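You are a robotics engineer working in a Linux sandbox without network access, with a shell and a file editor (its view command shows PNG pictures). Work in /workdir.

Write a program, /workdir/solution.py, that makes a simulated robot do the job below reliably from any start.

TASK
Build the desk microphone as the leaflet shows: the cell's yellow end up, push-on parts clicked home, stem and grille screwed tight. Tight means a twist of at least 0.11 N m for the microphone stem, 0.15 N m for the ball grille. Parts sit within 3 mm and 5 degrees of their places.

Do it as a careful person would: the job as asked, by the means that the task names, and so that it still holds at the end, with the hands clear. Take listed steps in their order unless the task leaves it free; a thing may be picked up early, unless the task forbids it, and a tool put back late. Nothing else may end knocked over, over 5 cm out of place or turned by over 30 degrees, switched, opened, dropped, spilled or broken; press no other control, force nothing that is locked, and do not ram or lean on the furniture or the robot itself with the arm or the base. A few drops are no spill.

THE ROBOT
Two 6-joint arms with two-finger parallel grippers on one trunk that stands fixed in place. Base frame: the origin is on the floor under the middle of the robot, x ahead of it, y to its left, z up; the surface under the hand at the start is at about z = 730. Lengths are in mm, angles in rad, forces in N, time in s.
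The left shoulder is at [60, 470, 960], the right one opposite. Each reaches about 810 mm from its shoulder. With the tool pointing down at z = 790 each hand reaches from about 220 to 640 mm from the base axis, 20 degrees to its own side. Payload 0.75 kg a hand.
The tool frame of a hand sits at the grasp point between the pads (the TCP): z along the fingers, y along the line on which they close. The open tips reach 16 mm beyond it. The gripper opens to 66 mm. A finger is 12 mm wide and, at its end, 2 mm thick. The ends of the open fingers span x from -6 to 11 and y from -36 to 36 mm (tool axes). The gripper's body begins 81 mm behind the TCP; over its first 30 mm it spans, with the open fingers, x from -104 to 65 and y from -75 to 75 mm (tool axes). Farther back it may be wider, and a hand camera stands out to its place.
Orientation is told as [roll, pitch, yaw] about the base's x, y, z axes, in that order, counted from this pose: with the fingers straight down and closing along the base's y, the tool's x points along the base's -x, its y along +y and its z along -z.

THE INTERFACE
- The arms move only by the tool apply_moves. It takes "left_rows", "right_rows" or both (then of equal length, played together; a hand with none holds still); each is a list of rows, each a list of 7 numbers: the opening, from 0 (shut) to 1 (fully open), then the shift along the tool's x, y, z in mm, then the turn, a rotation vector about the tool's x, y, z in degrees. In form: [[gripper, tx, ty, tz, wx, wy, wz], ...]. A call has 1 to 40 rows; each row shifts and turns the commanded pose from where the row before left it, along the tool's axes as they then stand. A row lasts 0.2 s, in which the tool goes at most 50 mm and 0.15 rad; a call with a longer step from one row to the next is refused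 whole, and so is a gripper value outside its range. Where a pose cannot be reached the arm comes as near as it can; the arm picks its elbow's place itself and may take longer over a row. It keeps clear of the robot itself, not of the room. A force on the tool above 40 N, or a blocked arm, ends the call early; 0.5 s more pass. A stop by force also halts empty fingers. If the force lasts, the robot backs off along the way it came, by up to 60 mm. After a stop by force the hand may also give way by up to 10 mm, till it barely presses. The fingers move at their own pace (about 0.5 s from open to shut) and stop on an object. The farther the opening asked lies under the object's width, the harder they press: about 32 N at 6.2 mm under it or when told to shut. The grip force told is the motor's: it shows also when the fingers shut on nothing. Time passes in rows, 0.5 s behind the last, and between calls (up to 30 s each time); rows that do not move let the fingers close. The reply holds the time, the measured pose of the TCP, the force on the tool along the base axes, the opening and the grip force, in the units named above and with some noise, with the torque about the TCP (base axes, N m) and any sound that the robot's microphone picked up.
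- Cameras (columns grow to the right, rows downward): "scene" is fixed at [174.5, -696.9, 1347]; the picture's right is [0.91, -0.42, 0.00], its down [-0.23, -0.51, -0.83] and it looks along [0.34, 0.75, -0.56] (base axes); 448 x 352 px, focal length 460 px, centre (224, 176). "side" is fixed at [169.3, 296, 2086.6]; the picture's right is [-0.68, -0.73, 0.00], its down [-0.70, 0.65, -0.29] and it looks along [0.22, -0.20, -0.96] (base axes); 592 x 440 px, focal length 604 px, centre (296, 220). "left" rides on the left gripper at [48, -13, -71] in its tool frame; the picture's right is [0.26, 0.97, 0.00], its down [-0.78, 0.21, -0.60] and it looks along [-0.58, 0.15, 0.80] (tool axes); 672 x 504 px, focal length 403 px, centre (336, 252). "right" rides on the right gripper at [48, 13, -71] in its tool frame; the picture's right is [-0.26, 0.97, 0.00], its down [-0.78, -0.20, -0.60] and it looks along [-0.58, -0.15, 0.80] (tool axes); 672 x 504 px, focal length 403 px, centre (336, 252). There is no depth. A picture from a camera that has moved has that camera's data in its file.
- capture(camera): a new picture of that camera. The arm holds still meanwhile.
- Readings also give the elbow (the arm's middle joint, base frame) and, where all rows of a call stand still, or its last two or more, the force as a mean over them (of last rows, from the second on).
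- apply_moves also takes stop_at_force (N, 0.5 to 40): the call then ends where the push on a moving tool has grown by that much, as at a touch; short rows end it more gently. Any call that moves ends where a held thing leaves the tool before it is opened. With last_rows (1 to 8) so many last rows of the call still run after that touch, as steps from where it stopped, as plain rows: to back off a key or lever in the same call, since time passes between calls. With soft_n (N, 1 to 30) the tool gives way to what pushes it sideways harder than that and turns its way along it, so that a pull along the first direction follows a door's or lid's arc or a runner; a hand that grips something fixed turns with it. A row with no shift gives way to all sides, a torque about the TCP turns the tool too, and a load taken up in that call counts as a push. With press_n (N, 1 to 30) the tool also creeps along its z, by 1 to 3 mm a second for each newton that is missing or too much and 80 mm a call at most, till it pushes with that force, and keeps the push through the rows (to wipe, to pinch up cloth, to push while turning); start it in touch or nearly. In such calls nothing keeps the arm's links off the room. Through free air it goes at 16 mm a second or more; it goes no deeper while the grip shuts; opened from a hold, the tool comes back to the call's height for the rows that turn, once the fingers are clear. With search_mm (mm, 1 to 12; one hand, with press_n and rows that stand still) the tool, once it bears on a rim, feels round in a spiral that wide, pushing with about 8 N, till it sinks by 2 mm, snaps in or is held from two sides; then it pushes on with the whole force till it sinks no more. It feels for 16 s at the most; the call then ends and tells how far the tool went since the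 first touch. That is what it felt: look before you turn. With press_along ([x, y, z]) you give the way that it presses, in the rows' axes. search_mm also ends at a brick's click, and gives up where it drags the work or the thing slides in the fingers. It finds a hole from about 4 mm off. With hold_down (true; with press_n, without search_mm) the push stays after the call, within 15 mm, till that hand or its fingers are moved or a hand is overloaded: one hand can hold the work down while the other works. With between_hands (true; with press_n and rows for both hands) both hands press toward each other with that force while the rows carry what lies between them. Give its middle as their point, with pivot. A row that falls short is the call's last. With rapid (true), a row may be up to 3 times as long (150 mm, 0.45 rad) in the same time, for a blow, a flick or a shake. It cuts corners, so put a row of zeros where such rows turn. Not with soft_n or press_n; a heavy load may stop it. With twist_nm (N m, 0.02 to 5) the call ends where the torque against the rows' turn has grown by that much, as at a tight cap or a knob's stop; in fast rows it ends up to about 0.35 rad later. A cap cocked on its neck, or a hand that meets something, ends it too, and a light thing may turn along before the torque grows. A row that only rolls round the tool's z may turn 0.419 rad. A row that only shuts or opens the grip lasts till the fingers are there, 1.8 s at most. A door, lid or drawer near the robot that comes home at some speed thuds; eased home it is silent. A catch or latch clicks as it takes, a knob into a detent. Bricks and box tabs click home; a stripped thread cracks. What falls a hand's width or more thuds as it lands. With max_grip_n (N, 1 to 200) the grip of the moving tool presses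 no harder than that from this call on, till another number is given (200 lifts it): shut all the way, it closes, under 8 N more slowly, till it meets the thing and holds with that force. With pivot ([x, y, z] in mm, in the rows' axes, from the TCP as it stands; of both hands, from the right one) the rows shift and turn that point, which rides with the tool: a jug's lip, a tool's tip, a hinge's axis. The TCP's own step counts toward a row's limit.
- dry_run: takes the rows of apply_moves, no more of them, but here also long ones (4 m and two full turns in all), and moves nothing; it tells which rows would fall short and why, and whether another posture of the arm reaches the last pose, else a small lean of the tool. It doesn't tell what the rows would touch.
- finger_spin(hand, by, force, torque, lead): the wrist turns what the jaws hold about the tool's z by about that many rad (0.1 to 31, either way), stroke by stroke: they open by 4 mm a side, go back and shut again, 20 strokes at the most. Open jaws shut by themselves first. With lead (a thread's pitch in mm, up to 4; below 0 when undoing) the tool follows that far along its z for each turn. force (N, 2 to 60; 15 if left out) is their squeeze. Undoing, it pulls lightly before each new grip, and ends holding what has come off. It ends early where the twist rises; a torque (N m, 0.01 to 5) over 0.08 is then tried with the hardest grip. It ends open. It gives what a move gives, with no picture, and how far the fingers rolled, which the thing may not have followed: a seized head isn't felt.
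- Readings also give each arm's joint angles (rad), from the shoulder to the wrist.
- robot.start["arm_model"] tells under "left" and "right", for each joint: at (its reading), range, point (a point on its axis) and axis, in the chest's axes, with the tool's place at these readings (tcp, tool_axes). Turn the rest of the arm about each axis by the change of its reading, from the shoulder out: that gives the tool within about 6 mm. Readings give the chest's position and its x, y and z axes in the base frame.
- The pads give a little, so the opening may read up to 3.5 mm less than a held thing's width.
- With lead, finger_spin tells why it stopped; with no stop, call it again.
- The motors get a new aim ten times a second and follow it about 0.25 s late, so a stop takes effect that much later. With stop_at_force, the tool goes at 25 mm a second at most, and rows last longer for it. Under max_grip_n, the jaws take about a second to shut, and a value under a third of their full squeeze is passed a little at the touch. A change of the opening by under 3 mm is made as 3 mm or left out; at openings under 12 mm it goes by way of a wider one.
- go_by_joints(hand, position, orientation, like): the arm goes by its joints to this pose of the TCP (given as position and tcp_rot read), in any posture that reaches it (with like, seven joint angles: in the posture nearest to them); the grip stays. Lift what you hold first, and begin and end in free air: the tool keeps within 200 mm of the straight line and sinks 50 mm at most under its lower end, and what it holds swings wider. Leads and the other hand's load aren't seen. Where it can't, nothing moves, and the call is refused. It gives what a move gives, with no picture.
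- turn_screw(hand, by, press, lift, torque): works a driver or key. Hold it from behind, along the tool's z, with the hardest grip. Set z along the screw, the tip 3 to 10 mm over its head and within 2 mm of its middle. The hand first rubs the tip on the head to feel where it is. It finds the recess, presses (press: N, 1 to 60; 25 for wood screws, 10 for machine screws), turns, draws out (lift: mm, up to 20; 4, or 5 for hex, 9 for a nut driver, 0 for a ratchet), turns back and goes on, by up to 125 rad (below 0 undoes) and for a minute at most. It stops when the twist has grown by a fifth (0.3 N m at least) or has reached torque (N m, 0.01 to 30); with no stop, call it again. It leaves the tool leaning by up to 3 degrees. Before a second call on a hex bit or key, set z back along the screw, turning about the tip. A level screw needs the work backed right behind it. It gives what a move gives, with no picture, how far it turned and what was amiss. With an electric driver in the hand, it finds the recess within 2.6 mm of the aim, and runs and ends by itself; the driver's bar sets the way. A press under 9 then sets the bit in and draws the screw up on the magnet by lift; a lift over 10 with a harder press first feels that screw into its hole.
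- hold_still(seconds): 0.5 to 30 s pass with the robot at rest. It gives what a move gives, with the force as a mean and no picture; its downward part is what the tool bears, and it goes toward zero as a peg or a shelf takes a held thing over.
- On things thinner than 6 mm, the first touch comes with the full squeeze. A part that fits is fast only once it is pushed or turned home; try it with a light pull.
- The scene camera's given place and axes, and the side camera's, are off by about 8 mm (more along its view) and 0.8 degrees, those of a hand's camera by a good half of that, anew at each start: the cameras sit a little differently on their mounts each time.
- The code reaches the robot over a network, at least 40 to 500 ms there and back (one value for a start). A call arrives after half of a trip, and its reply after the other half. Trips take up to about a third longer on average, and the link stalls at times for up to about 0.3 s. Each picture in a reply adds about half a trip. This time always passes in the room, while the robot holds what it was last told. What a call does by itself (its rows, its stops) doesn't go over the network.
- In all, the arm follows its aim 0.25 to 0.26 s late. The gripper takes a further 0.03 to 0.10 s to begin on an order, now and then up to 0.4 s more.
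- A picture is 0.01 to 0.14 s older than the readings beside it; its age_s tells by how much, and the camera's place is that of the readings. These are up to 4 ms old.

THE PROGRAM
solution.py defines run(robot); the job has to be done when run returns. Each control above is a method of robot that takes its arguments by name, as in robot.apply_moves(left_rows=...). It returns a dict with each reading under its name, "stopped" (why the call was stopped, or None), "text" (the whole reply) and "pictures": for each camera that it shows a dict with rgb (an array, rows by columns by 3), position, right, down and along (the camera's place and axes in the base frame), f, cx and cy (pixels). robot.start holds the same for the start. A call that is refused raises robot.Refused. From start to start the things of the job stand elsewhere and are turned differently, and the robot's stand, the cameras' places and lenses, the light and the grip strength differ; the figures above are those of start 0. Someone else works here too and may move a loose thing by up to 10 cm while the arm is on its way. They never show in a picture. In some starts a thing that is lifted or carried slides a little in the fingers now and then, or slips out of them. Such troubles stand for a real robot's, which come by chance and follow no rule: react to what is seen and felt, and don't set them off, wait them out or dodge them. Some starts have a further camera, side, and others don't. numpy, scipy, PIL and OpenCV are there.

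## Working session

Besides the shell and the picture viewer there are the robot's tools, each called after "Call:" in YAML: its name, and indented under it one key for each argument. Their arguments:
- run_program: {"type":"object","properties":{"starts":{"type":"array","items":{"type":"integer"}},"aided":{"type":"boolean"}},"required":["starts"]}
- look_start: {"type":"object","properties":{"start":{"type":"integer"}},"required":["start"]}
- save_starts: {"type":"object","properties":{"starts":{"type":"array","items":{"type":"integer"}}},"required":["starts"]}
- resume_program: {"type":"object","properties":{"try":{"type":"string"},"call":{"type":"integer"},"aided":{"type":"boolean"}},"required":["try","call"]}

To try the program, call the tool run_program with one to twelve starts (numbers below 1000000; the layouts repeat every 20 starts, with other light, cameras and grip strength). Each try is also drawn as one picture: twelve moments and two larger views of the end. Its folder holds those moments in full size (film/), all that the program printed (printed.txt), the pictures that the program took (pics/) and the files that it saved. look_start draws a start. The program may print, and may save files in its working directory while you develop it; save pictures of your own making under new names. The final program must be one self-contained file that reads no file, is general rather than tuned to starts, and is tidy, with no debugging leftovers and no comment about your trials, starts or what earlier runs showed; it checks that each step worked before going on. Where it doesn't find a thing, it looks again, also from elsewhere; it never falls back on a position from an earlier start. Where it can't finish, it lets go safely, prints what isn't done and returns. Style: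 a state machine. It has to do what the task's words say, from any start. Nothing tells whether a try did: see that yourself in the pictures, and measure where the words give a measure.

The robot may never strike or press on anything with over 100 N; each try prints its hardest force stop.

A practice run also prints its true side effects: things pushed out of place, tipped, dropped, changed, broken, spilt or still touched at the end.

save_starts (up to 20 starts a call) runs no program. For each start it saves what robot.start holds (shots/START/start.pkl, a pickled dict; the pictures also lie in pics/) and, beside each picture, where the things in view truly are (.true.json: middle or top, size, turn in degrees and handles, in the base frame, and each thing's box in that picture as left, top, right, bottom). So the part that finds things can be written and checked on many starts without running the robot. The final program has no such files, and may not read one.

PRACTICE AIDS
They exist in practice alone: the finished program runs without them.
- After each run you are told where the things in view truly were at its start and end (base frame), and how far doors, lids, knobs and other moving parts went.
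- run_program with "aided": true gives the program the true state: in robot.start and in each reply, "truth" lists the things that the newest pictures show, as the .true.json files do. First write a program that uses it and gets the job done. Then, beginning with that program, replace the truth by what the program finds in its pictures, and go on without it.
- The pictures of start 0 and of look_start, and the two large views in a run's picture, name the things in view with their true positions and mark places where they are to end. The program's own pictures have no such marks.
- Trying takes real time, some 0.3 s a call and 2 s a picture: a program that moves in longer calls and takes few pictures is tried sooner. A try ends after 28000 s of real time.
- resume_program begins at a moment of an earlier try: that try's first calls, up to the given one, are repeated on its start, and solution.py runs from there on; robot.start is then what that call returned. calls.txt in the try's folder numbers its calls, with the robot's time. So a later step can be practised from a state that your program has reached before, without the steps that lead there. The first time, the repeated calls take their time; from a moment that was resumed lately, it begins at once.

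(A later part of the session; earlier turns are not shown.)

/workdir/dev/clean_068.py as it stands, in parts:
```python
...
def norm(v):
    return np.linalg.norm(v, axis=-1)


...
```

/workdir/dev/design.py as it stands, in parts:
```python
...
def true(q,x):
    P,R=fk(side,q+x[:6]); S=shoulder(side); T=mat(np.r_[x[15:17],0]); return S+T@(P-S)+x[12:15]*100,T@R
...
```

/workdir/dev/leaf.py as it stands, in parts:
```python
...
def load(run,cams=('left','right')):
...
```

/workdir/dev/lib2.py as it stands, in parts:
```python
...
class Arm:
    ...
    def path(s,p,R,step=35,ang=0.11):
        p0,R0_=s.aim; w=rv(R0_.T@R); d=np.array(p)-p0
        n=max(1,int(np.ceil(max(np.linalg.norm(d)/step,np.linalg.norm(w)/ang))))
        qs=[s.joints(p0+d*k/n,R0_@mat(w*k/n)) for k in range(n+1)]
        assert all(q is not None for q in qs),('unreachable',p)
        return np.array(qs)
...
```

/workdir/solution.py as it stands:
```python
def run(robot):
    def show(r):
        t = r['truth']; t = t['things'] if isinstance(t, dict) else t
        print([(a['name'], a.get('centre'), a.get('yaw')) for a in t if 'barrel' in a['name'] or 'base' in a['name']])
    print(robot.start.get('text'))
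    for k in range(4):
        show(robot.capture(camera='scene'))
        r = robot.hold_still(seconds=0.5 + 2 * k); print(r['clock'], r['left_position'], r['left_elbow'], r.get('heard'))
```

Call:
resume_program:
  try: "068_start3010"
  call: 66
  aided: true

```text
start 3010: the program ran to its end; ended at 131 s after 8 calls; force stops 0; side effects: none; picture: runs/070_start3010/film.png
truly, at the start (base frame, mm): microphone cell middle [291.0, -49.0, 765.0], turned -151.0 degrees; channel colour ring middle [514.0, -197.0, 745.0], turned 98.0 degrees; gain wheel knob middle [508.0, 201.0, 748.0], turned -97.0 degrees; talk button cap middle [388.0, 398.0, 748.0], turned 66.0 degrees; microphone stem middle [525.0, 347.0, 750.0], turned 126.0 degrees; microphone barrel middle [427.0, 472.0, 756.0], turned 171.0 degrees; ball grille middle [351.0, -242.0, 768.0], turned -13.0 degrees; microphone capsule middle [392.0, -59.0, 753.0], turned -141.0 degrees; microphone base middle [423.0, 100.0, 758.0], turned -90.0 degrees; microphone work board middle [478.0, 100.0, 750.0], turned -90.0 degrees; microphone leaflet middle [642.0, 100.0, 873.0], turned -90.0 degrees
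truly, at the end (base frame, mm): microphone cell middle [291.0, -49.0, 765.0], turned -151.0 degrees; channel colour ring middle [514.0, -197.0, 745.0], turned 98.0 degrees; gain wheel knob middle [508.0, 201.0, 748.0], turned -97.0 degrees; talk button cap middle [388.0, 398.0, 748.0], turned 66.0 degrees; microphone stem middle [525.0, 347.0, 750.0], turned 126.0 degrees; microphone barrel middle [427.0, 472.0, 756.0], turned 171.0 degrees; ball grille middle [351.0, -242.0, 768.0], turned -13.0 degrees; microphone capsule middle [392.0, -59.0, 753.0], turned -141.0 degrees; microphone base middle [423.0, 100.0, 758.0], turned -90.0 degrees; microphone work board middle [478.0, 100.0, 750.0], turned -90.0 degrees; microphone leaflet middle [642.0, 100.0, 873.0], turned -90.0 degrees
clock: 112.1
left_position: [458.9, 134.1, 865.6]
left_tcp_rot: [0.016, -0.053, -0.803]
left_ft_force: [3.1, -2.6, -0.6]
left_mean force: [1.3, -1.31, -0.54]
left_wrist_torque: [0.09, 0.04, 0.09]
left_width: 30.0
left_grasp_force: 0.0
left_joint angles: [0.703, 0.644, 0.0, 1.264, -0.01, 1.182, -0.096]
left_elbow: [234.2, 323.0, 1164.1]
right_position: [249.4, -420.0, 1019.9]
right_tcp_rot: [0.003, -0.002, 0.264]
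right_ft_force: [2.7, 0.9, 1.0]
right_mean force: [2.19, -0.17, 0.78]
right_wrist_torque: [-0.04, 0.03, 0.06]
right_width: 65.9
right_grasp_force: 0.0
right_joint angles: [0.255, -0.539, 0.0, 2.204, 0.003, 1.477, -0.01]
right_elbow: [-39.9, -495.9, 1248.1]
left joints allow a turn about the tool's z of: [2.967, -3.142]
chest position: [-0.0, -0.2, 960.1]
chest axes: [[1.0, 0.0, 0.0], [0.0, 1.0, 0.0], [0.0, 0.0, 1.0]]
[('microphone barrel', [427.0, 472.0, 756.0], 171.0), ('microphone base', [423.0, 100.0, 758.0], -90.0)]
113.7 [458.8, 134.1, 865.7] [234.2, 323.0, 1164.1] None
[('microphone barrel', [427.0, 472.0, 756.0], 171.0), ('microphone base', [423.0, 100.0, 758.0], -90.0)]
117.2 [458.8, 134.0, 865.9] [233.0, 323.1, 1163.9] None
[('microphone barrel', [427.0, 472.0, 756.0], 171.0), ('microphone base', [423.0, 100.0, 758.0], -90.0)]
122.9 [458.9, 133.9, 866.3] [233.0, 322.9, 1165.0] None
[('microphone barrel', [427.0, 472.0, 756.0], 171.0), ('microphone base', [423.0, 100.0, 758.0], -90.0)]
130.4 [459.0, 133.7, 866.8] [233.0, 322.9, 1165.0] None
```

Call:
resume_program:
  try: "068_start3010"
  call: 76
  aided: true

```text
start 3010: the program ran to its end; ended at 143 s after 8 calls; force stops 0; side effects: mic barrel on the floor; mic base is still touched; picture: runs/071_start3010/film.png
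truly, at the start (base frame, mm): microphone cell middle [291.0, -49.0, 765.0], turned -151.0 degrees; channel colour ring middle [514.0, -197.0, 745.0], turned 98.0 degrees; gain wheel knob middle [508.0, 201.0, 748.0], turned -97.0 degrees; talk button cap middle [388.0, 398.0, 748.0], turned 66.0 degrees; microphone stem middle [525.0, 347.0, 750.0], turned 126.0 degrees; microphone barrel middle [427.0, 472.0, 756.0], turned 171.0 degrees; ball grille middle [351.0, -242.0, 768.0], turned -13.0 degrees; microphone capsule middle [392.0, -59.0, 753.0], turned -141.0 degrees; microphone base middle [423.0, 100.0, 758.0], turned -90.0 degrees; microphone work board middle [478.0, 100.0, 750.0], turned -90.0 degrees; microphone leaflet middle [642.0, 100.0, 873.0], turned -90.0 degrees
truly, at the end (base frame, mm): microphone cell middle [291.0, -49.0, 765.0], turned -151.0 degrees; channel colour ring middle [514.0, -197.0, 745.0], turned 98.0 degrees; gain wheel knob middle [508.0, 201.0, 748.0], turned -97.0 degrees; talk button cap middle [388.0, 398.0, 748.0], turned 66.0 degrees; microphone stem middle [523.0, 346.0, 750.0], turned -145.0 degrees; microphone barrel middle [650.0, 928.0, 16.0], turned -46.0 degrees; ball grille middle [351.0, -242.0, 768.0], turned -13.0 degrees; microphone capsule middle [392.0, -59.0, 753.0], turned -141.0 degrees; microphone base middle [423.0, 100.0, 758.0], turned -90.0 degrees; microphone work board middle [478.0, 100.0, 750.0], turned -90.0 degrees; microphone leaflet middle [642.0, 100.0, 873.0], turned -90.0 degrees
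clock: 124.8
left_position: [444.7, 89.7, 783.5]
left_tcp_rot: [0.016, -0.051, -0.81]
left_ft_force: [2.9, -2.7, 0.0]
left_mean force: [0.63, -0.87, 0.09]
left_wrist_torque: [0.04, 0.2, -0.08]
left_width: 9.0
left_grasp_force: 27.9
left_joint angles: [0.785, 0.836, 0.0, 1.197, -0.017, 1.058, -0.017]
left_elbow: [246.2, 284.0, 1117.1]
right_position: [249.1, -419.7, 1019.9]
right_tcp_rot: [0.003, -0.002, 0.264]
right_ft_force: [1.6, 0.5, 0.2]
right_mean force: [1.08, -0.56, -0.03]
right_wrist_torque: [-0.02, -0.01, 0.06]
right_width: 65.9
right_grasp_force: 0.0
right_joint angles: [0.257, -0.539, 0.0, 2.206, 0.003, 1.475, -0.009]
right_elbow: [-39.9, -495.9, 1248.1]
left joints allow a turn about the tool's z of: [2.967, -2.967]
chest position: [-0.0, -0.2, 960.1]
chest axes: [[1.0, 0.0, 0.0], [0.0, 1.0, 0.0], [0.0, 0.0, 1.0]]
[('microphone barrel', [427.0, 473.0, 756.0], 81.0), ('microphone base', [423.0, 100.0, 758.0], -90.0)]
126.4 [444.7, 89.7, 783.5] [246.2, 284.0, 1117.1] None
[('microphone barrel', [440.0, 627.0, 746.0], -96.0), ('microphone base', [423.0, 100.0, 758.0], -90.0)]
129.9 [444.7, 89.7, 783.5] [246.2, 284.0, 1117.1] thud, thud
[('microphone barrel', [650.0, 928.0, 16.0], -46.0), ('microphone base', [423.0, 100.0, 758.0], -90.0)]
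135.5 [444.7, 89.7, 783.5] [245.9, 284.9, 1117.2] None
[('microphone barrel', [650.0, 928.0, 16.0], -46.0), ('microphone base', [423.0, 100.0, 758.0], -90.0)]
143.2 [444.7, 89.8, 783.5] [245.9, 284.9, 1117.2] None
```

Call:
resume_program:
  try: "068_start3010"
  call: 75
  aided: true

```text
start 3010: the program ran to its end; ended at 142 s after 8 calls; force stops 0; side effects: none; picture: runs/072_start3010/film.png
truly, at the start (base frame, mm): microphone cell middle [291.0, -49.0, 765.0], turned -151.0 degrees; channel colour ring middle [514.0, -197.0, 745.0], turned 98.0 degrees; gain wheel knob middle [508.0, 201.0, 748.0], turned -97.0 degrees; talk button cap middle [388.0, 398.0, 748.0], turned 66.0 degrees; microphone stem middle [525.0, 347.0, 750.0], turned 126.0 degrees; microphone barrel middle [427.0, 472.0, 756.0], turned 171.0 degrees; ball grille middle [351.0, -242.0, 768.0], turned -13.0 degrees; microphone capsule middle [392.0, -59.0, 753.0], turned -141.0 degrees; microphone base middle [423.0, 100.0, 758.0], turned -90.0 degrees; microphone work board middle [478.0, 100.0, 750.0], turned -90.0 degrees; microphone leaflet middle [642.0, 100.0, 873.0], turned -90.0 degrees
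truly, at the end (base frame, mm): microphone cell middle [291.0, -49.0, 765.0], turned -151.0 degrees; channel colour ring middle [514.0, -197.0, 745.0], turned 98.0 degrees; gain wheel knob middle [508.0, 201.0, 748.0], turned -97.0 degrees; talk button cap middle [388.0, 398.0, 748.0], turned 66.0 degrees; microphone stem middle [525.0, 347.0, 750.0], turned 126.0 degrees; microphone barrel middle [427.0, 472.0, 756.0], turned 171.0 degrees; ball grille middle [351.0, -242.0, 768.0], turned -13.0 degrees; microphone capsule middle [392.0, -59.0, 753.0], turned -141.0 degrees; microphone base middle [423.0, 100.0, 758.0], turned -90.0 degrees; microphone work board middle [478.0, 100.0, 750.0], turned -90.0 degrees; microphone leaflet middle [642.0, 100.0, 873.0], turned -90.0 degrees
clock: 123.4
left_position: [444.5, 90.3, 783.3]
left_tcp_rot: [0.016, -0.047, -0.811]
left_ft_force: [-1.4, 1.4, -0.4]
left_wrist_torque: [-0.02, 0.0, 0.08]
left_width: 30.0
left_grasp_force: 0.2
left_joint angles: [0.784, 0.836, 0.0, 1.197, -0.016, 1.059, -0.019]
left_elbow: [246.0, 285.1, 1117.0]
right_position: [249.4, -419.7, 1020.0]
right_tcp_rot: [0.004, -0.002, 0.264]
right_ft_force: [0.9, -0.1, 0.2]
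right_wrist_torque: [0.0, 0.04, 0.08]
right_width: 65.9
right_grasp_force: 0.0
right_joint angles: [0.257, -0.539, 0.0, 2.206, 0.003, 1.475, -0.009]
right_elbow: [-40.0, -496.0, 1248.0]
left joints allow a turn about the tool's z of: [2.967, -2.967]
chest position: [-0.0, -0.2, 960.1]
chest axes: [[1.0, 0.0, 0.0], [0.0, 1.0, 0.0], [0.0, 0.0, 1.0]]
[('microphone barrel', [427.0, 472.0, 756.0], 171.0), ('microphone base', [423.0, 100.0, 758.0], -90.0)]
125.0 [444.8, 90.2, 783.6] [246.0, 285.1, 1117.0] None
[('microphone barrel', [427.0, 472.0, 756.0], 171.0), ('microphone base', [423.0, 100.0, 758.0], -90.0)]
128.6 [445.1, 90.1, 784.1] [246.0, 285.1, 1117.0] None
[('microphone barrel', [427.0, 472.0, 756.0], 171.0), ('microphone base', [423.0, 100.0, 758.0], -90.0)]
134.2 [445.6, 90.0, 784.6] [246.0, 285.1, 1117.0] None
[('microphone barrel', [427.0, 472.0, 756.0], 171.0), ('microphone base', [423.0, 100.0, 758.0], -90.0)]
141.8 [446.0, 89.9, 784.9] [246.0, 285.1, 1117.0] None
```

```bash
cd /workdir && grep -n "barrel\|stem" runs/038_start10/dbg.txt | grep "search" | head -8 | cut -c1-200; python - <<'EOF'
import cv2,numpy as np,glob,os
rows=[]
for r in ('038_start10','048_start110','061_start130','066_start2010'):
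    ims=[]
    for f in sorted(glob.glob(f'/workdir/runs/{r}/film/*.png'))[:7]:
        i=cv2.resize(cv2.imread(f),(400,250),interpolation=cv2.INTER_AREA)[:,40:360].copy(); cv2.putText(i,r[4:]+' '+os.path.basename(f)[:-4],(3,14),0,0.5,(0,0,255),1); ims.append(i)
    if ims: rows.append(np.hstack(ims[:6]))
cv2.imwrite('/tmp/l10.png',np.vstack(rows))
EOF
```

```text
5:  60   search barrel [421.4 470.8 755.8] ax [ 0.986 -0.168  0.005] e0.49 c0.80 n207 m0.34 true [427. 472. 756.] tilt 90 yaw 171.0 (3.1s)
7:  60   search stem [ 632.8 -110.   775.9] ax [0. 0. 1.] e0.17 c0.88 n167 m0.13 true [525. 347. 750.] tilt 90 yaw 126.0 (2.9s)
70: 220   search barrel [417.8 451.  756.3] ax [ 0.988 -0.155  0.005] e0.37 c0.84 n240 m0.28 true [424. 452. 756.] tilt 90 yaw -100.0 (3.2s)
72: 220   search stem NONE 0.11352986440107991 true [523. 346. 750.] tilt 90 yaw -145.0 (3.0s)
87: 248   search barrel [418.  451.2 756.1] ax [ 0.986 -0.165  0.005] e0.37 c0.84 n269 m0.28 true [424. 452. 756.] tilt 90 yaw -100.0 (3.0s)
89: 248   search stem [514.3 342.9 748.5] ax [-0.575  0.818  0.007] e0.32 c0.75 n267 m0.22 true [523. 346. 750.] tilt 90 yaw -145.0 (2.6s)
96: 254   search stem [516.9 345.6 750. ] ax [-0.579  0.815 -0.002] e0.46 c0.96 n269 m0.40 true [523. 346. 750.] tilt 90 yaw -145.0 
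111: 291   search stem [309.5 224.9 775.4] ax [0. 0. 1.] e0.50 c0.48 n359 m0.22 true [316. 226. 776.] tilt 0 yaw 0.0 
```

View /tmp/l10.png

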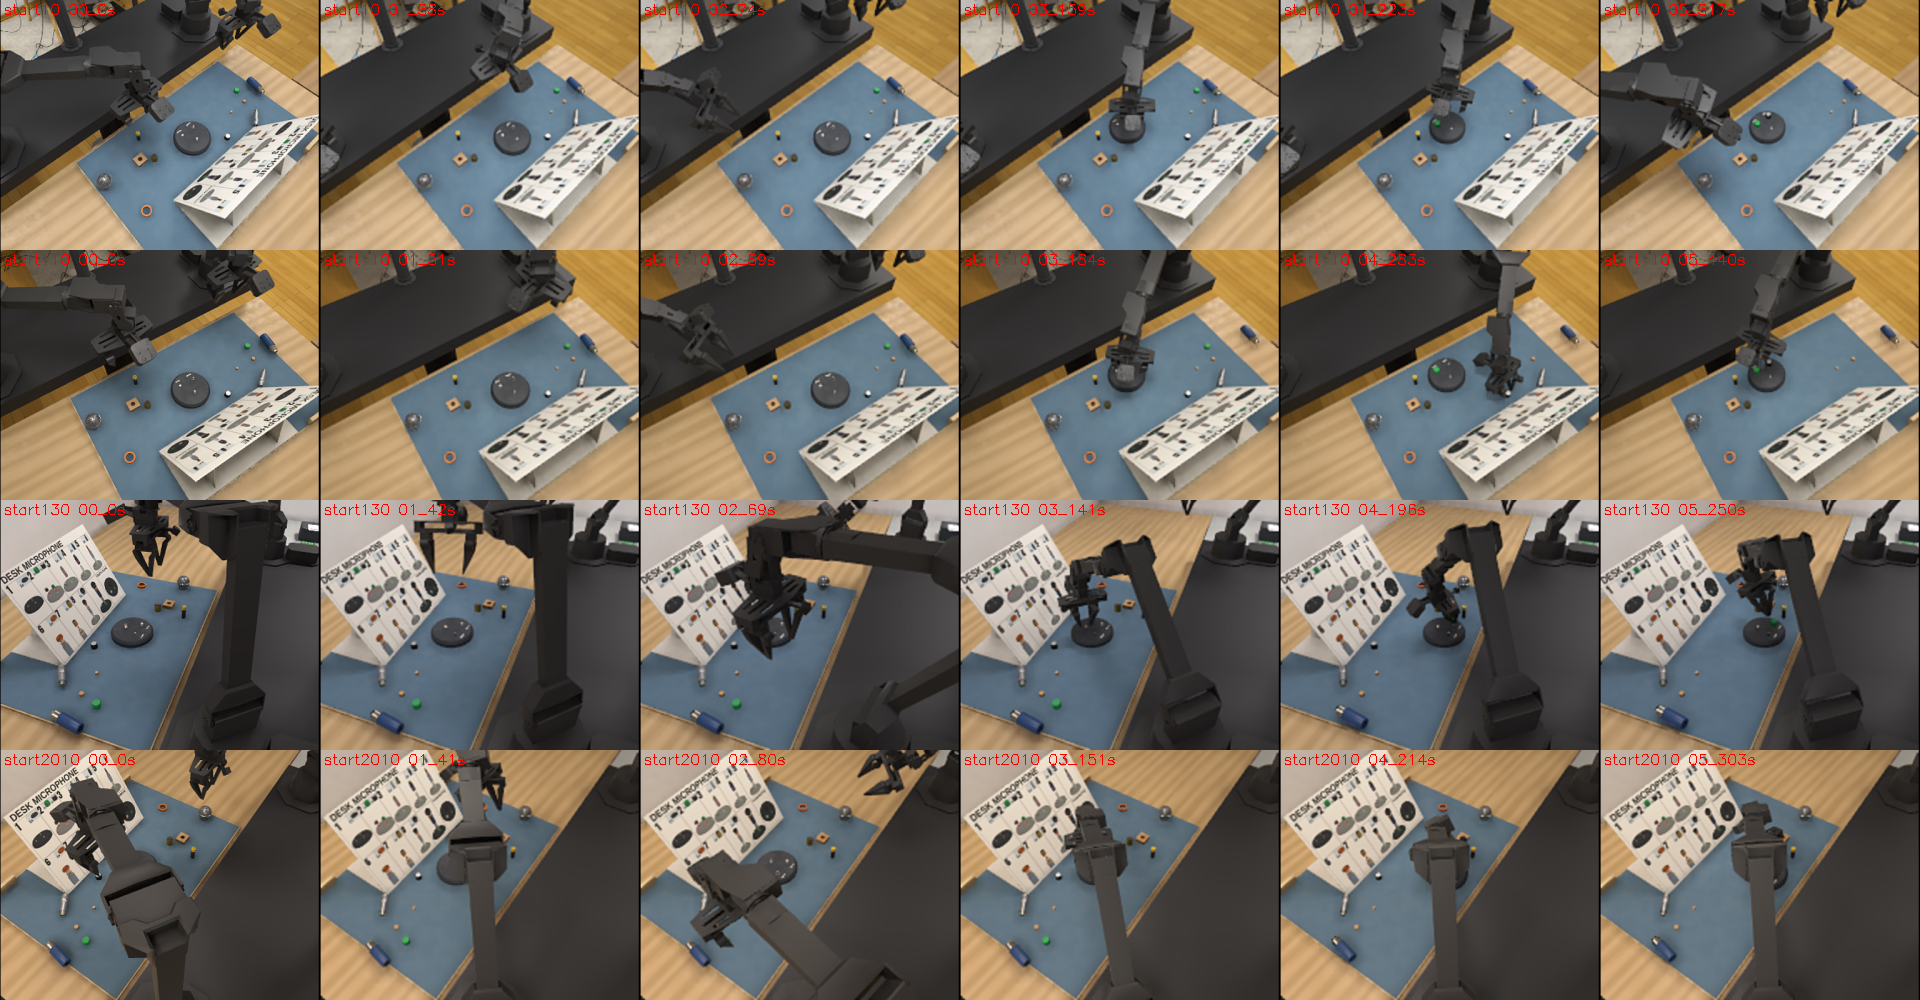

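```bash
cd /workdir && cp dev/clean_068.py solution.py && ls shots | tr '\n' ' ' && python - <<'EOF'
import json,glob,re,numpy as np,os
for s in range(20):
    T={}
    for d in [x for x in os.listdir('/workdir/shots') if x.isdigit() and int(x)%20==s]:
        for f in glob.glob(f'/workdir/shots/{d}/pics/*.true.json'):
            j=json.load(open(f)); j=j['things'] if isinstance(j,dict) else j
            for a in j: T.setdefault(a['name'].split()[-1],a)
    if s==0: print(T.get('board'))
    if 'board' not in T and 'base' not in T: print(s,'?'); continue
    c=np.array(T['base']['centre'][:2])+(55,0)
    out=[]
    for n,a in T.items():
        if n in('board','leaflet','base'): continue
        d=np.array(a['centre'][:2])-c
        out.append((n,int(d[0]),int(d[1]),a['centre'][2],a.get('tilt'),a.get('yaw')))
    print(s,c,[o for o in out if abs(o[2])>325 or o[1]<-200])
EOF
echo; for f in runs/03[7-9]*/dbg.txt runs/04*/dbg.txt runs/05*/dbg.txt runs/064*/dbg.txt; do python - $f <<'EOF'
import sys,re,numpy as np
f=sys.argv[1]; out=[]
for n in ('stem','barrel'):
    P=[[float(x) for x in m.split()] for m in re.findall(rf'search {n} .*? true \[([^\]]*)\]',open(f).read())]
    k=[p for p in P]
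    if len(k)>1:
        d=next((np.linalg.norm(np.subtract(p,k[0])) for p in k[1:2]),0); out.append(f'{n} {d:.0f}')
print(f.split('/')[1],out,end=' | ')
EOF
done
```

```text
0 1 10 11 12 13 14 15 16 17 18 19 2 3 4 5 6 7 8 9 {'name': 'microphone work board', 'centre': [528.0, 50.0, 750.0], 'size': [760.0, 530.0, 40.0], 'yaw': -90.0, 'tilt': 0, 'foot_top_z': [730.0, 770.0], 'box': [70, 41, 462, 414]}
0 [528.  50.] [('cell', -24, -379, 765.0, 0, 100.0)]
1 [ 478. -100.] [('ring', -139, -334, 745.0, 0, 14.0), ('knob', -54, 366, 748.0, 0, -56.0), ('barrel', -175, 357, 756.0, 90, -4.0)]
2 [478. -50.] [('cap', -69, 372, 748.0, 0, 71.0), ('stem', -173, 329, 750.0, 90, -114.0)]
3 [528. -50.] [('stem', -175, 357, 750.0, 90, -121.0), ('capsule', -18, -340, 753.0, 0, -26.0)]
4 [ 478. -100.] [('knob', -27, 376, 748.0, 0, 14.0), ('barrel', -157, 333, 756.0, 90, 45.0), ('grille', -47, -349, 768.0, 0, -85.0)]
5 [478.   0.] [('stem', -126, 328, 750.0, 90, 140.0)]
6 [528. 100.] [('knob', -71, 341, 748.0, 0, 125.0), ('grille', 3, -371, 768.0, 0, 171.0)]
7 [428. 100.] [('cell', -155, -344, 765.0, 0, -122.0), ('cap', -48, 350, 748.0, 0, 30.0), ('stem', -110, 361, 750.0, 90, -161.0)]
8 [478. 100.] [('cell', -56, -374, 765.0, 0, -163.0), ('barrel', -9, 341, 756.0, 90, -153.0), ('capsule', 8, -369, 753.0, 0, 73.0)]
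9 [528. -50.] [('cell', -154, -346, 765.0, 0, 154.0), ('barrel', -154, 340, 756.0, 90, 49.0)]
10 [478. 100.] [('barrel', -51, 372, 756.0, 90, 171.0), ('grille', -127, -342, 768.0, 0, -13.0)]
11 [478.   0.] []
12 [578.   0.] [('cell', -93, -333, 765.0, 0, -21.0), ('stem', -18, 368, 750.0, 90, -7.0)]
13 [478. -50.] [('stem', -63, 376, 750.0, 90, -127.0)]
14 [478. -50.] [('barrel', -40, 362, 756.0, 90, 52.0), ('capsule', 8, -349, 753.0, 0, -9.0)]
15 [478. 100.] [('ring', 18, -356, 745.0, 0, 39.0)]
16 [478.   0.] [('cap', -158, 369, 748.0, 0, -23.0), ('stem', -59, 370, 750.0, 90, 62.0)]
17 [ 478. -100.] [('stem', -31, 338, 750.0, 90, 39.0)]
18 [428. 100.] []
19 [478. -50.] [('knob', -103, 392, 741.0, 90, 2.0), ('capsule', -73, -354, 753.0, 0, 150.0)]

037_start12 ['stem 2', 'barrel 17'] | 037_start19 ['stem 3', 'barrel 19'] | 037_start21 ['stem 2', 'barrel 17'] | 037_start22 ['stem 3', 'barrel 20'] | 037_start24 ['stem 2', 'barrel 21'] | 037_start25 ['stem 4', 'barrel 0'] | 037_start27 ['stem 0', 'barrel 1'] | 038_start10 ['stem 2', 'barrel 20'] | 038_start11 ['stem 3', 'barrel 17'] | 038_start13 ['stem 0', 'barrel 0'] | 038_start14 ['stem 3', 'barrel 9'] | 038_start15 ['stem 2', 'barrel 21'] | 038_start16 ['stem 3', 'barrel 17'] | 038_start9 ['stem 2', 'barrel 16'] | 039_start17 ['stem 2', 'barrel 8'] | 039_start18 ['stem 2', 'barrel 20'] | 039_start20 ['stem 2', 'barrel 19'] | 039_start23 ['stem 2', 'barrel 19'] | 039_start28 ['stem 3', 'barrel 20'] | 039_start39 ['stem 57', 'barrel 21'] | 039_start41 ['stem 3', 'barrel 20'] | 041_start43 ['stem 3', 'barrel 20'] | 041_start46 ['stem 4', 'barrel 20'] | 041_start52 ['stem 0', 'barrel 0'] | 041_start59 ['stem 3', 'barrel 20'] | 042_start44 ['stem 2', 'barrel 19'] | 042_start47 ['stem 0', 'barrel 1'] | 042_start48 ['stem 2', 'barrel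 19'] | 042_start79 ['stem 3', 'barrel 17'] | 043_start48 ['stem 2', 'barrel 17'] | 043_start63 ['stem 0', 'barrel 0'] | 043_start74 ['stem 2', 'barrel 9'] | 043_start79 ['stem 0', 'barrel 0'] | 045_start105 ['stem 4', 'barrel 0'] | 046_start105 ['stem 2', 'barrel 0'] | 046_start62 ['stem 2', 'barrel 20'] | 046_start66 ['stem 2', 'barrel 20'] | 047_start62 ['stem 91'] | 050_start117 [] | 050_start119 ['stem 3', 'barrel 21'] | 056_start117 ['stem 4', 'barrel 20'] | 056_start119 ['stem 3', 'barrel 18'] | 056_start63 ['stem 3', 'barrel 16'] | 057_start63 [] | 058_start2 ['stem 2', 'barrel 20'] | 058_start5 ['stem 4', 'barrel 0'] | 059_start2 ['stem 2', 'barrel 16'] | 059_start5 ['stem 4', 'barrel 0'] | 064_start1004 ['stem 3', 'barrel 16'] | 064_start157 ['stem 3', 'barrel 20'] | 
```

```bash
cd /workdir && md5sum solution.py dev/clean_068.py && ls src && wc -l src/*.py && cat src/i_plan.py
```

```text
ab6f3744bb7ebb05f12057738cca14ce  solution.py
ab6f3744bb7ebb05f12057738cca14ce  dev/clean_068.py
a_base.py
b_arm.py
c_view.py
d_calib.py
e_shapes.py
f_things.py
g_search.py
h_space.py
i_plan.py
j_hands.py
k_job.py
  164 src/a_base.py
  236 src/b_arm.py
  114 src/c_view.py
   83 src/d_calib.py
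  111 src/e_shapes.py
  121 src/f_things.py
  200 src/g_search.py
  121 src/h_space.py
  248 src/i_plan.py
  189 src/j_hands.py
  380 src/k_job.py
 1967 total


# ---------------------------------------------------------------- planning

# The parts in the leaflet's order.  Levels are those of a part's bottom over its carrier's: where
# it meets the carrier, where it rests once it is led in, and where it is home.  Grips are heights
# on the part, for taking it standing and lying; the finger ends go past them by `bite`.  `slants`
# bound the hand's lean, in degrees, while it fits the part.
Part = namedtuple("Part", "carrier place meets rests home grips bite slants fixing")
PARTS = {
    "cap": Part("base", POSTS["talk post"][:2], 32.0, 26.0, 25.0, (9, 9), 5, (-42, 42), "click"),
    "knob": Part("base", POSTS["gain post"][:2], 35.3, 26.8, 25.5, (9, 9), 5, (-42, 42), "click"),
    "stem": Part("base", POSTS["stud"][:2], 36.0, 29.0, 24.0, (51, 52), 6, (-6, 6), "screw"),
    "barrel": Part("stem", (0, 0), 72.0, 65.0, 60.0, (69, 53), 5, (-6, 6), "click"),
    "cell": Part("barrel", (0, 0), 87.0, 58.0, 44.0, (37, 38), 4, (-52, 52), "drop"),
    "ring": Part("barrel", (0, 0), 94.0, 60.0, 60.0, (7, 6), 3.5, (-37, 37), "drop"),
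    "capsule": Part("barrel", (0, 0), 94.0, 81.5, 81.0, (16, 15), 5, (-42, 42), "click"),
    "grille": Part("barrel", (0, 0), 109.5, 74.2, 70.0, (31.4, 31.4), 7, (-52, -10), "screw"),
}
BASE_RADIUS, FINGER_ROOM = SHAPES["base"].radius, 16.0
LEANS = (0, -15, -25, -35, 20)           # degrees of pitch; below 0 the camera's side is the lower one

Grasp = namedtuple("Grasp", "cost arm point R tip opening")
Place = namedtuple("Place", "cost kind point R")         # where the grip goes: "seat", "stand" or "lay"
NOWHERE = Place(np.inf, None, None, None)


def cheapest(options, default=None):
    return min((option for option in options if option.cost < np.inf), key=lambda o: o.cost, default=default)


def slant(held):
    """How far, in degrees, the hand leans when the thing in it is upright."""
    return np.degrees(np.arctan2(held.pose.R[0, 2], -held.pose.R[2, 2]))


def righting(held, direction=UP):
    """Tool axes, of yaw zero, that point the held thing's top in a direction."""
    return swing(DOWNWARD @ held.pose.R[:, 2], direction) @ DOWNWARD


class World:
    """Where things are, and what follows from that for grasps, places and ways."""

    def __init__(self, arms, board):
        self.arms, self.board = arms, board
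        self.things, self.fitted, self.berth, self.builder = {}, ["base"], None, None
        self.tried = []         # the grasps that were aimed at since a thing was last picked up
        self.used = []          # the names of the things that were set down, and the spots

    @property
    def assembly(self):
        return [self.things[name] for name in self.fitted]

    @property
    def stud(self):
        return self.things["base"].pieces[1].pose.p

    @property
    def lean(self):
        """How far, in degrees, the barrel with all that it carries stands from upright."""
        return np.degrees(norm(self.things["barrel"].pose.R[:2, 2])) if "barrel" in self.fitted else 0.0

    def besides(self, *names):
        return [thing for name, thing in self.things.items() if name not in names]

    def partner(self, arm):
        return self.arms[1 - self.arms.index(arm)]

    def seat(self, name, level):
        """The pose of a part that is at this level over its place."""
        part = PARTS[name]
        return placed(self.things[part.carrier].pose, Pose(vec(*part.place, level), np.eye(3)))

    def lies_apart(self, name):
        """Whether the part is known to be somewhere else than at its place."""
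        return name in self.things and norm((self.things[name].middle - self.seat(name, 0).p)[:2]) > 8

    def mount(self, name):
        self.things[name] = Thing(name, self.seat(name, PARTS[name].home))
        self.fitted = self.fitted + [name] * (name not in self.fitted)

    def unmount(self, name):
        del self.things[name]
        self.fitted = self.fitted[:-1]

    def restack(self):
        """Puts all fitted parts exactly at their places on the base."""
        for name in self.fitted[1:]:
            self.mount(name)

    def shift_assembly(self, shift):
        for thing in self.assembly:
            thing.pose = Pose(thing.pose.p + at_height(shift, 0), thing.pose.R)

    def foreseen(self, name):
        """The world as it will be when this part's turn has come."""
        world = copy.copy(self)
        world.things = {key: Thing(key, thing.pose) for key, thing in self.things.items()}
        world.shift_assembly(self.berth - self.stud)
        for earlier in itertools.takewhile(lambda other: other != name, PARTS):
            if earlier not in world.fitted:
                world.mount(earlier)
        return world

    def points(self, *without, axis=None):
        """Points on all obstacles, leaving out the named things and what lies about an upright axis."""
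        clouds = [skin_of([thing], 400 if thing.name == "base" else 100)[0] for thing in self.besides(*without)]
        points = np.vstack([self.board.points, *clouds])
        return points if axis is None else points[norm((points - axis)[:, :2]) > 30]

    def space(self, arm, **leaving_out):
        points = np.vstack([self.points(**leaving_out), arm_points(self.partner(arm))])
        return Space(arm.chain, points, arm.width, arm.held)

    def reach(self, points, tip, opening, arms, leans=(*LEANS, -45), without=()):
        """The best way for an empty hand to put its tip at all these points, with the same axes."""
        obstacles, options = self.points(*without, axis=points[0]), []
        for arm, lean in itertools.product(arms, leans):
            poses = [pose for point in points for pose in descent(point, tool_axes(pitch=lean), 25)]
            cost, R = Space(arm.chain, obstacles, opening).posture(poses, tip)
            radial = abs(unit(points[-1] - points[0]) @ unit(at_height(points[0] - arm.chain.shoulder, 0)))
            options.append(Grasp(cost + 0.4 * (lean / 35) ** 2 - radial, arm, points[0], R, tip, opening))
        if cheapest(options) is None:
            raise Trouble("the work is out of the hand's reach")
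        return cheapest(options)

    def grasps(self, thing):
        """The ways to take a thing: for each arm and lean, the best yaw.  About a lying one the hand may also roll."""
        part, axis, points = PARTS[thing.name], thing.pose.R[:, 2], self.points(thing.name)
        lying = thing.lying
        point = thing.point(part.grips[int(lying)])
        room = point[2] - prism_corners(thing)[:, 2].min()
        if self.board.level(point) < BOARD_Z:
            points = np.vstack([points, self.board.rim])
        leans = np.radians((19, 28, 40, -40, 0) if lying else LEANS if axis[2] > 0 else (40, -40))
        rolls = np.radians((0, 13, -13, 26, -26) if lying else (0,))
        for arm, spare in itertools.product(self.arms, (FINGER_ROOM, 9)):
            opening = min(2 * thing.shape.radius + spare, FULL_OPENING)
            space = Space(arm.chain, points, opening)
            for lean, roll in itertools.product(leans, rolls):
                axes = turn(EX * roll) @ rot_y(lean) @ DOWNWARD
                bite = min(part.bite, (room - 1.5 - np.abs(axes[2, :2]) @ (5, opening / 2)) / -axes[2, 2])
                if roll and bite < 2:
                    continue
                tip = vec(0.5 if part.fixing == "screw" and not lying else 3, 0, FINGER_END - bite)
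                for yaws in [[np.degrees(bearing(axis * end))] for end in (1, -1)] if lying else [range(0, 360, 15)]:
                    cost, R = space.posture(descent(point, axes), tip, yaws)
                    repeats = sum(old.arm is arm and norm(rotvec(old.R.T @ R)) < 0.3 for old in self.tried)
                    cost += 1.07 * lean ** 2 + 40 * abs(roll) + 0.1 * (FINGER_ROOM - spare) + 3 * max(0, repeats - 1)
                    yield Grasp(cost, arm, point, R, tip, opening)

    def plan(self, thing, kinds=("seat", "stand", "lay")):
        """The grasp that gets a thing furthest along, with the whole cost; None if there is none."""
        best, sequels = None, {}
        for grasp in sorted(self.grasps(thing), key=lambda grasp: grasp.cost):
            limit = best.cost if best else np.inf
            if grasp.cost >= limit:
                break
            held = Thing(thing.name, relative(Pose(grasp.point - grasp.R @ grasp.tip, grasp.R), thing.pose))
            place = self.destination(grasp.arm, held, grasp.tip, kinds, limit - grasp.cost, sequels)
            best = cheapest([grasp._replace(cost=grasp.cost + place.cost), *filter(None, [best])])
        return best

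    def destination(self, arm, held, tip, kinds, limit=np.inf, sequels=None):
        """The best place for a thing held at `tip`: its seat, or a spot to take it from anew."""
        name, part, shape = held.name, PARTS[held.name], held.shape
        grip, opening = (tip - held.pose.p) @ held.pose.R[:, 2], min(2 * shape.radius + FINGER_ROOM, FULL_OPENING)
        best, sequels = NOWHERE, {} if sequels is None else sequels
        if "seat" in kinds and part.slants[0] < slant(held) < part.slants[1]:
            point = self.seat(name, part.rests + grip).p
            space = Space(arm.chain, self.points(name, axis=point), opening)
            cost, R = space.posture(descent(point, righting(held), part.meets - part.rests + 10), tip)
            best = Place(cost, "seat", point, R)
        axis = DOWNWARD @ held.pose.R[:, 2]
        level = vec(np.copysign(0.97, axis[0]), 0, np.clip(axis[2], -0.26, 0.26) * (axis[2] < -0.7))
        tilt = np.radians(np.clip(abs(slant(held)) - 36, 0, 16)) * (grip < 35)      # a squat part rights itself
        rests = (("stand", 3, vec(np.copysign(np.sin(tilt), axis[0]), 0, np.cos(tilt)), grip + shape.radius * tilt),
                 ("lay", 12, unit(level), shape.radius + 2))
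        for kind, penalty, direction, height in rests:
            if kind not in kinds or axis @ direction < 0.3 or min(best.cost, limit) < penalty:
                continue
            space = Space(arm.chain, self.points(name), opening)
            for nuisance, spot in self.spots(arm, held):
                if penalty + nuisance >= min(best.cost, limit):
                    break
                poses = descent(spot + UP * height, righting(held, direction))
                if kind == "lay":
                    poses += descent(poses[0].p, tool_axes(pitch=28, yaw=np.degrees(bearing(direction))))
                cost, R = space.posture(poses, tip)
                cost += penalty + nuisance
                if kind == "stand" and cost < min(best.cost, limit):
                    if tuple(spot) not in sequels:
                        sequels[tuple(spot)] = self.foreseen(name).plan(Thing(name, Pose(spot, np.eye(3))), ["seat"])
                    cost += sequels[tuple(spot)].cost if sequels[tuple(spot)] else np.inf
                best = cheapest([best, Place(cost, kind, spot + UP * height, R)], NOWHERE)
        return best

    def spots(self, arm, thing):
        """Free places on the mat, well apart, with the nuisance of using each, least first."""
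        places, base = GRID[::3, ::3][self.board.inset[::3, ::3] > 35], self.things["base"].pose.p[:2]
        obstacles = np.vstack([self.points(thing.name), self.board.bumps])
        gap = cKDTree(obstacles[:, :2]).query(places)[0] - thing.shape.radius
        lane = segment_distance(places, base, base + (self.berth - self.stud)[:2]) - thing.shape.radius
        own, builder = (norm(places - one.chain.shoulder[:2]) for one in (arm, self.builder))
        fitter = builder if PARTS[thing.name].slants[0] > -10 else np.minimum(own, builder)
        apart = norm(places - self.berth[:2])
        nuisance = (np.maximum(0, 80 - gap) / 40) ** 2 + np.abs(apart - 170) / 150 \
            + np.maximum(0, own - 520) / 150 + np.maximum(0, fitter - 480) / 50
        nuisance += 2 * sum(norm(places - spot[:2]) < 40 for name, spot in self.used if name == thing.name)
        usable, chosen = (gap > 25) & (lane > BASE_RADIUS + 28) & (apart > 115), []
        for i in sorted(np.flatnonzero(usable), key=lambda i: nuisance[i]):
            if len(chosen) < 24 and all(norm(places[i] - spot[:2]) > 45 for _, spot in chosen):
                chosen.append((nuisance[i], at_height(places[i], BOARD_Z)))
        return chosen

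    def in_lane(self, points, shifts):
        """For each shift of the base, whether it would come near any of these points."""
        base, points = self.things["base"].pose.p[:2], points[:, None, :2]
        near = segment_distance(points, base, base + shifts[:, :2]) < BASE_RADIUS + 20
        return (near & (np.sum((points - base) * shifts[:, :2], -1) > 0)).any(0)

    def choose_berth(self):
        """Where the stud is to be, so that the builder's hand can stand upright over it and the other can help."""
        long_parts = [thing for thing in self.besides() if thing.name in ("stem", "barrel")]
        self.builder = min(self.arms, key=lambda arm: sum(norm(t.middle - arm.chain.shoulder) for t in long_parts))
        centres = GRID[::2, ::2][(self.board.inset[::2, ::2] >= BASE_RADIUS) & (GRID[::2, ::2, 0] > TRUNK_FRONT + 85)]
        shifts = np.vstack([np.zeros(2), centres - self.things["base"].pose.p[:2]])
        studs = self.stud[:2] + shifts
        near, far = (norm(studs - arm.chain.shoulder[:2]) for arm in (self.builder, self.partner(self.builder)))
        shifts, studs, near, far = (values[(near < 525) & (far < 660)] for values in (shifts, studs, near, far))
        cost = np.maximum(0, near - 495) / 25 + np.maximum(0, far - 540) / 60 + norm(shifts) / 300
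        cost += np.where(self.in_lane(self.board.fittings, shifts), np.inf, 0.5 * (norm(shifts) > 0))
        for thing in self.besides(*self.fitted):
            cost += 1.5 * self.in_lane(skin_of([thing], 60)[0], shifts)
            cost += np.clip((130 - norm(studs - thing.middle[:2])) / 60, 0, 0.5)
        if not np.isfinite(cost).any():
            raise Trouble("there is no place for the base within reach of both hands")
        self.berth = at_height(studs[np.argmin(cost)], self.stud[2])

    def blocker(self):
        """A loose part that is in the base's way, or could not be taken once the base is at its berth."""
        for thing in sorted(self.besides(*self.fitted), key=lambda thing: list(PARTS).index(thing.name)):
            crowded = norm((thing.middle - self.berth)[:2]) < 160
            if (self.in_lane(skin_of([thing], 60)[0], (self.berth - self.stud)[None])[0]
                    or crowded and self.foreseen(thing.name).plan(thing) is None):
                return thing.name
        return None
```

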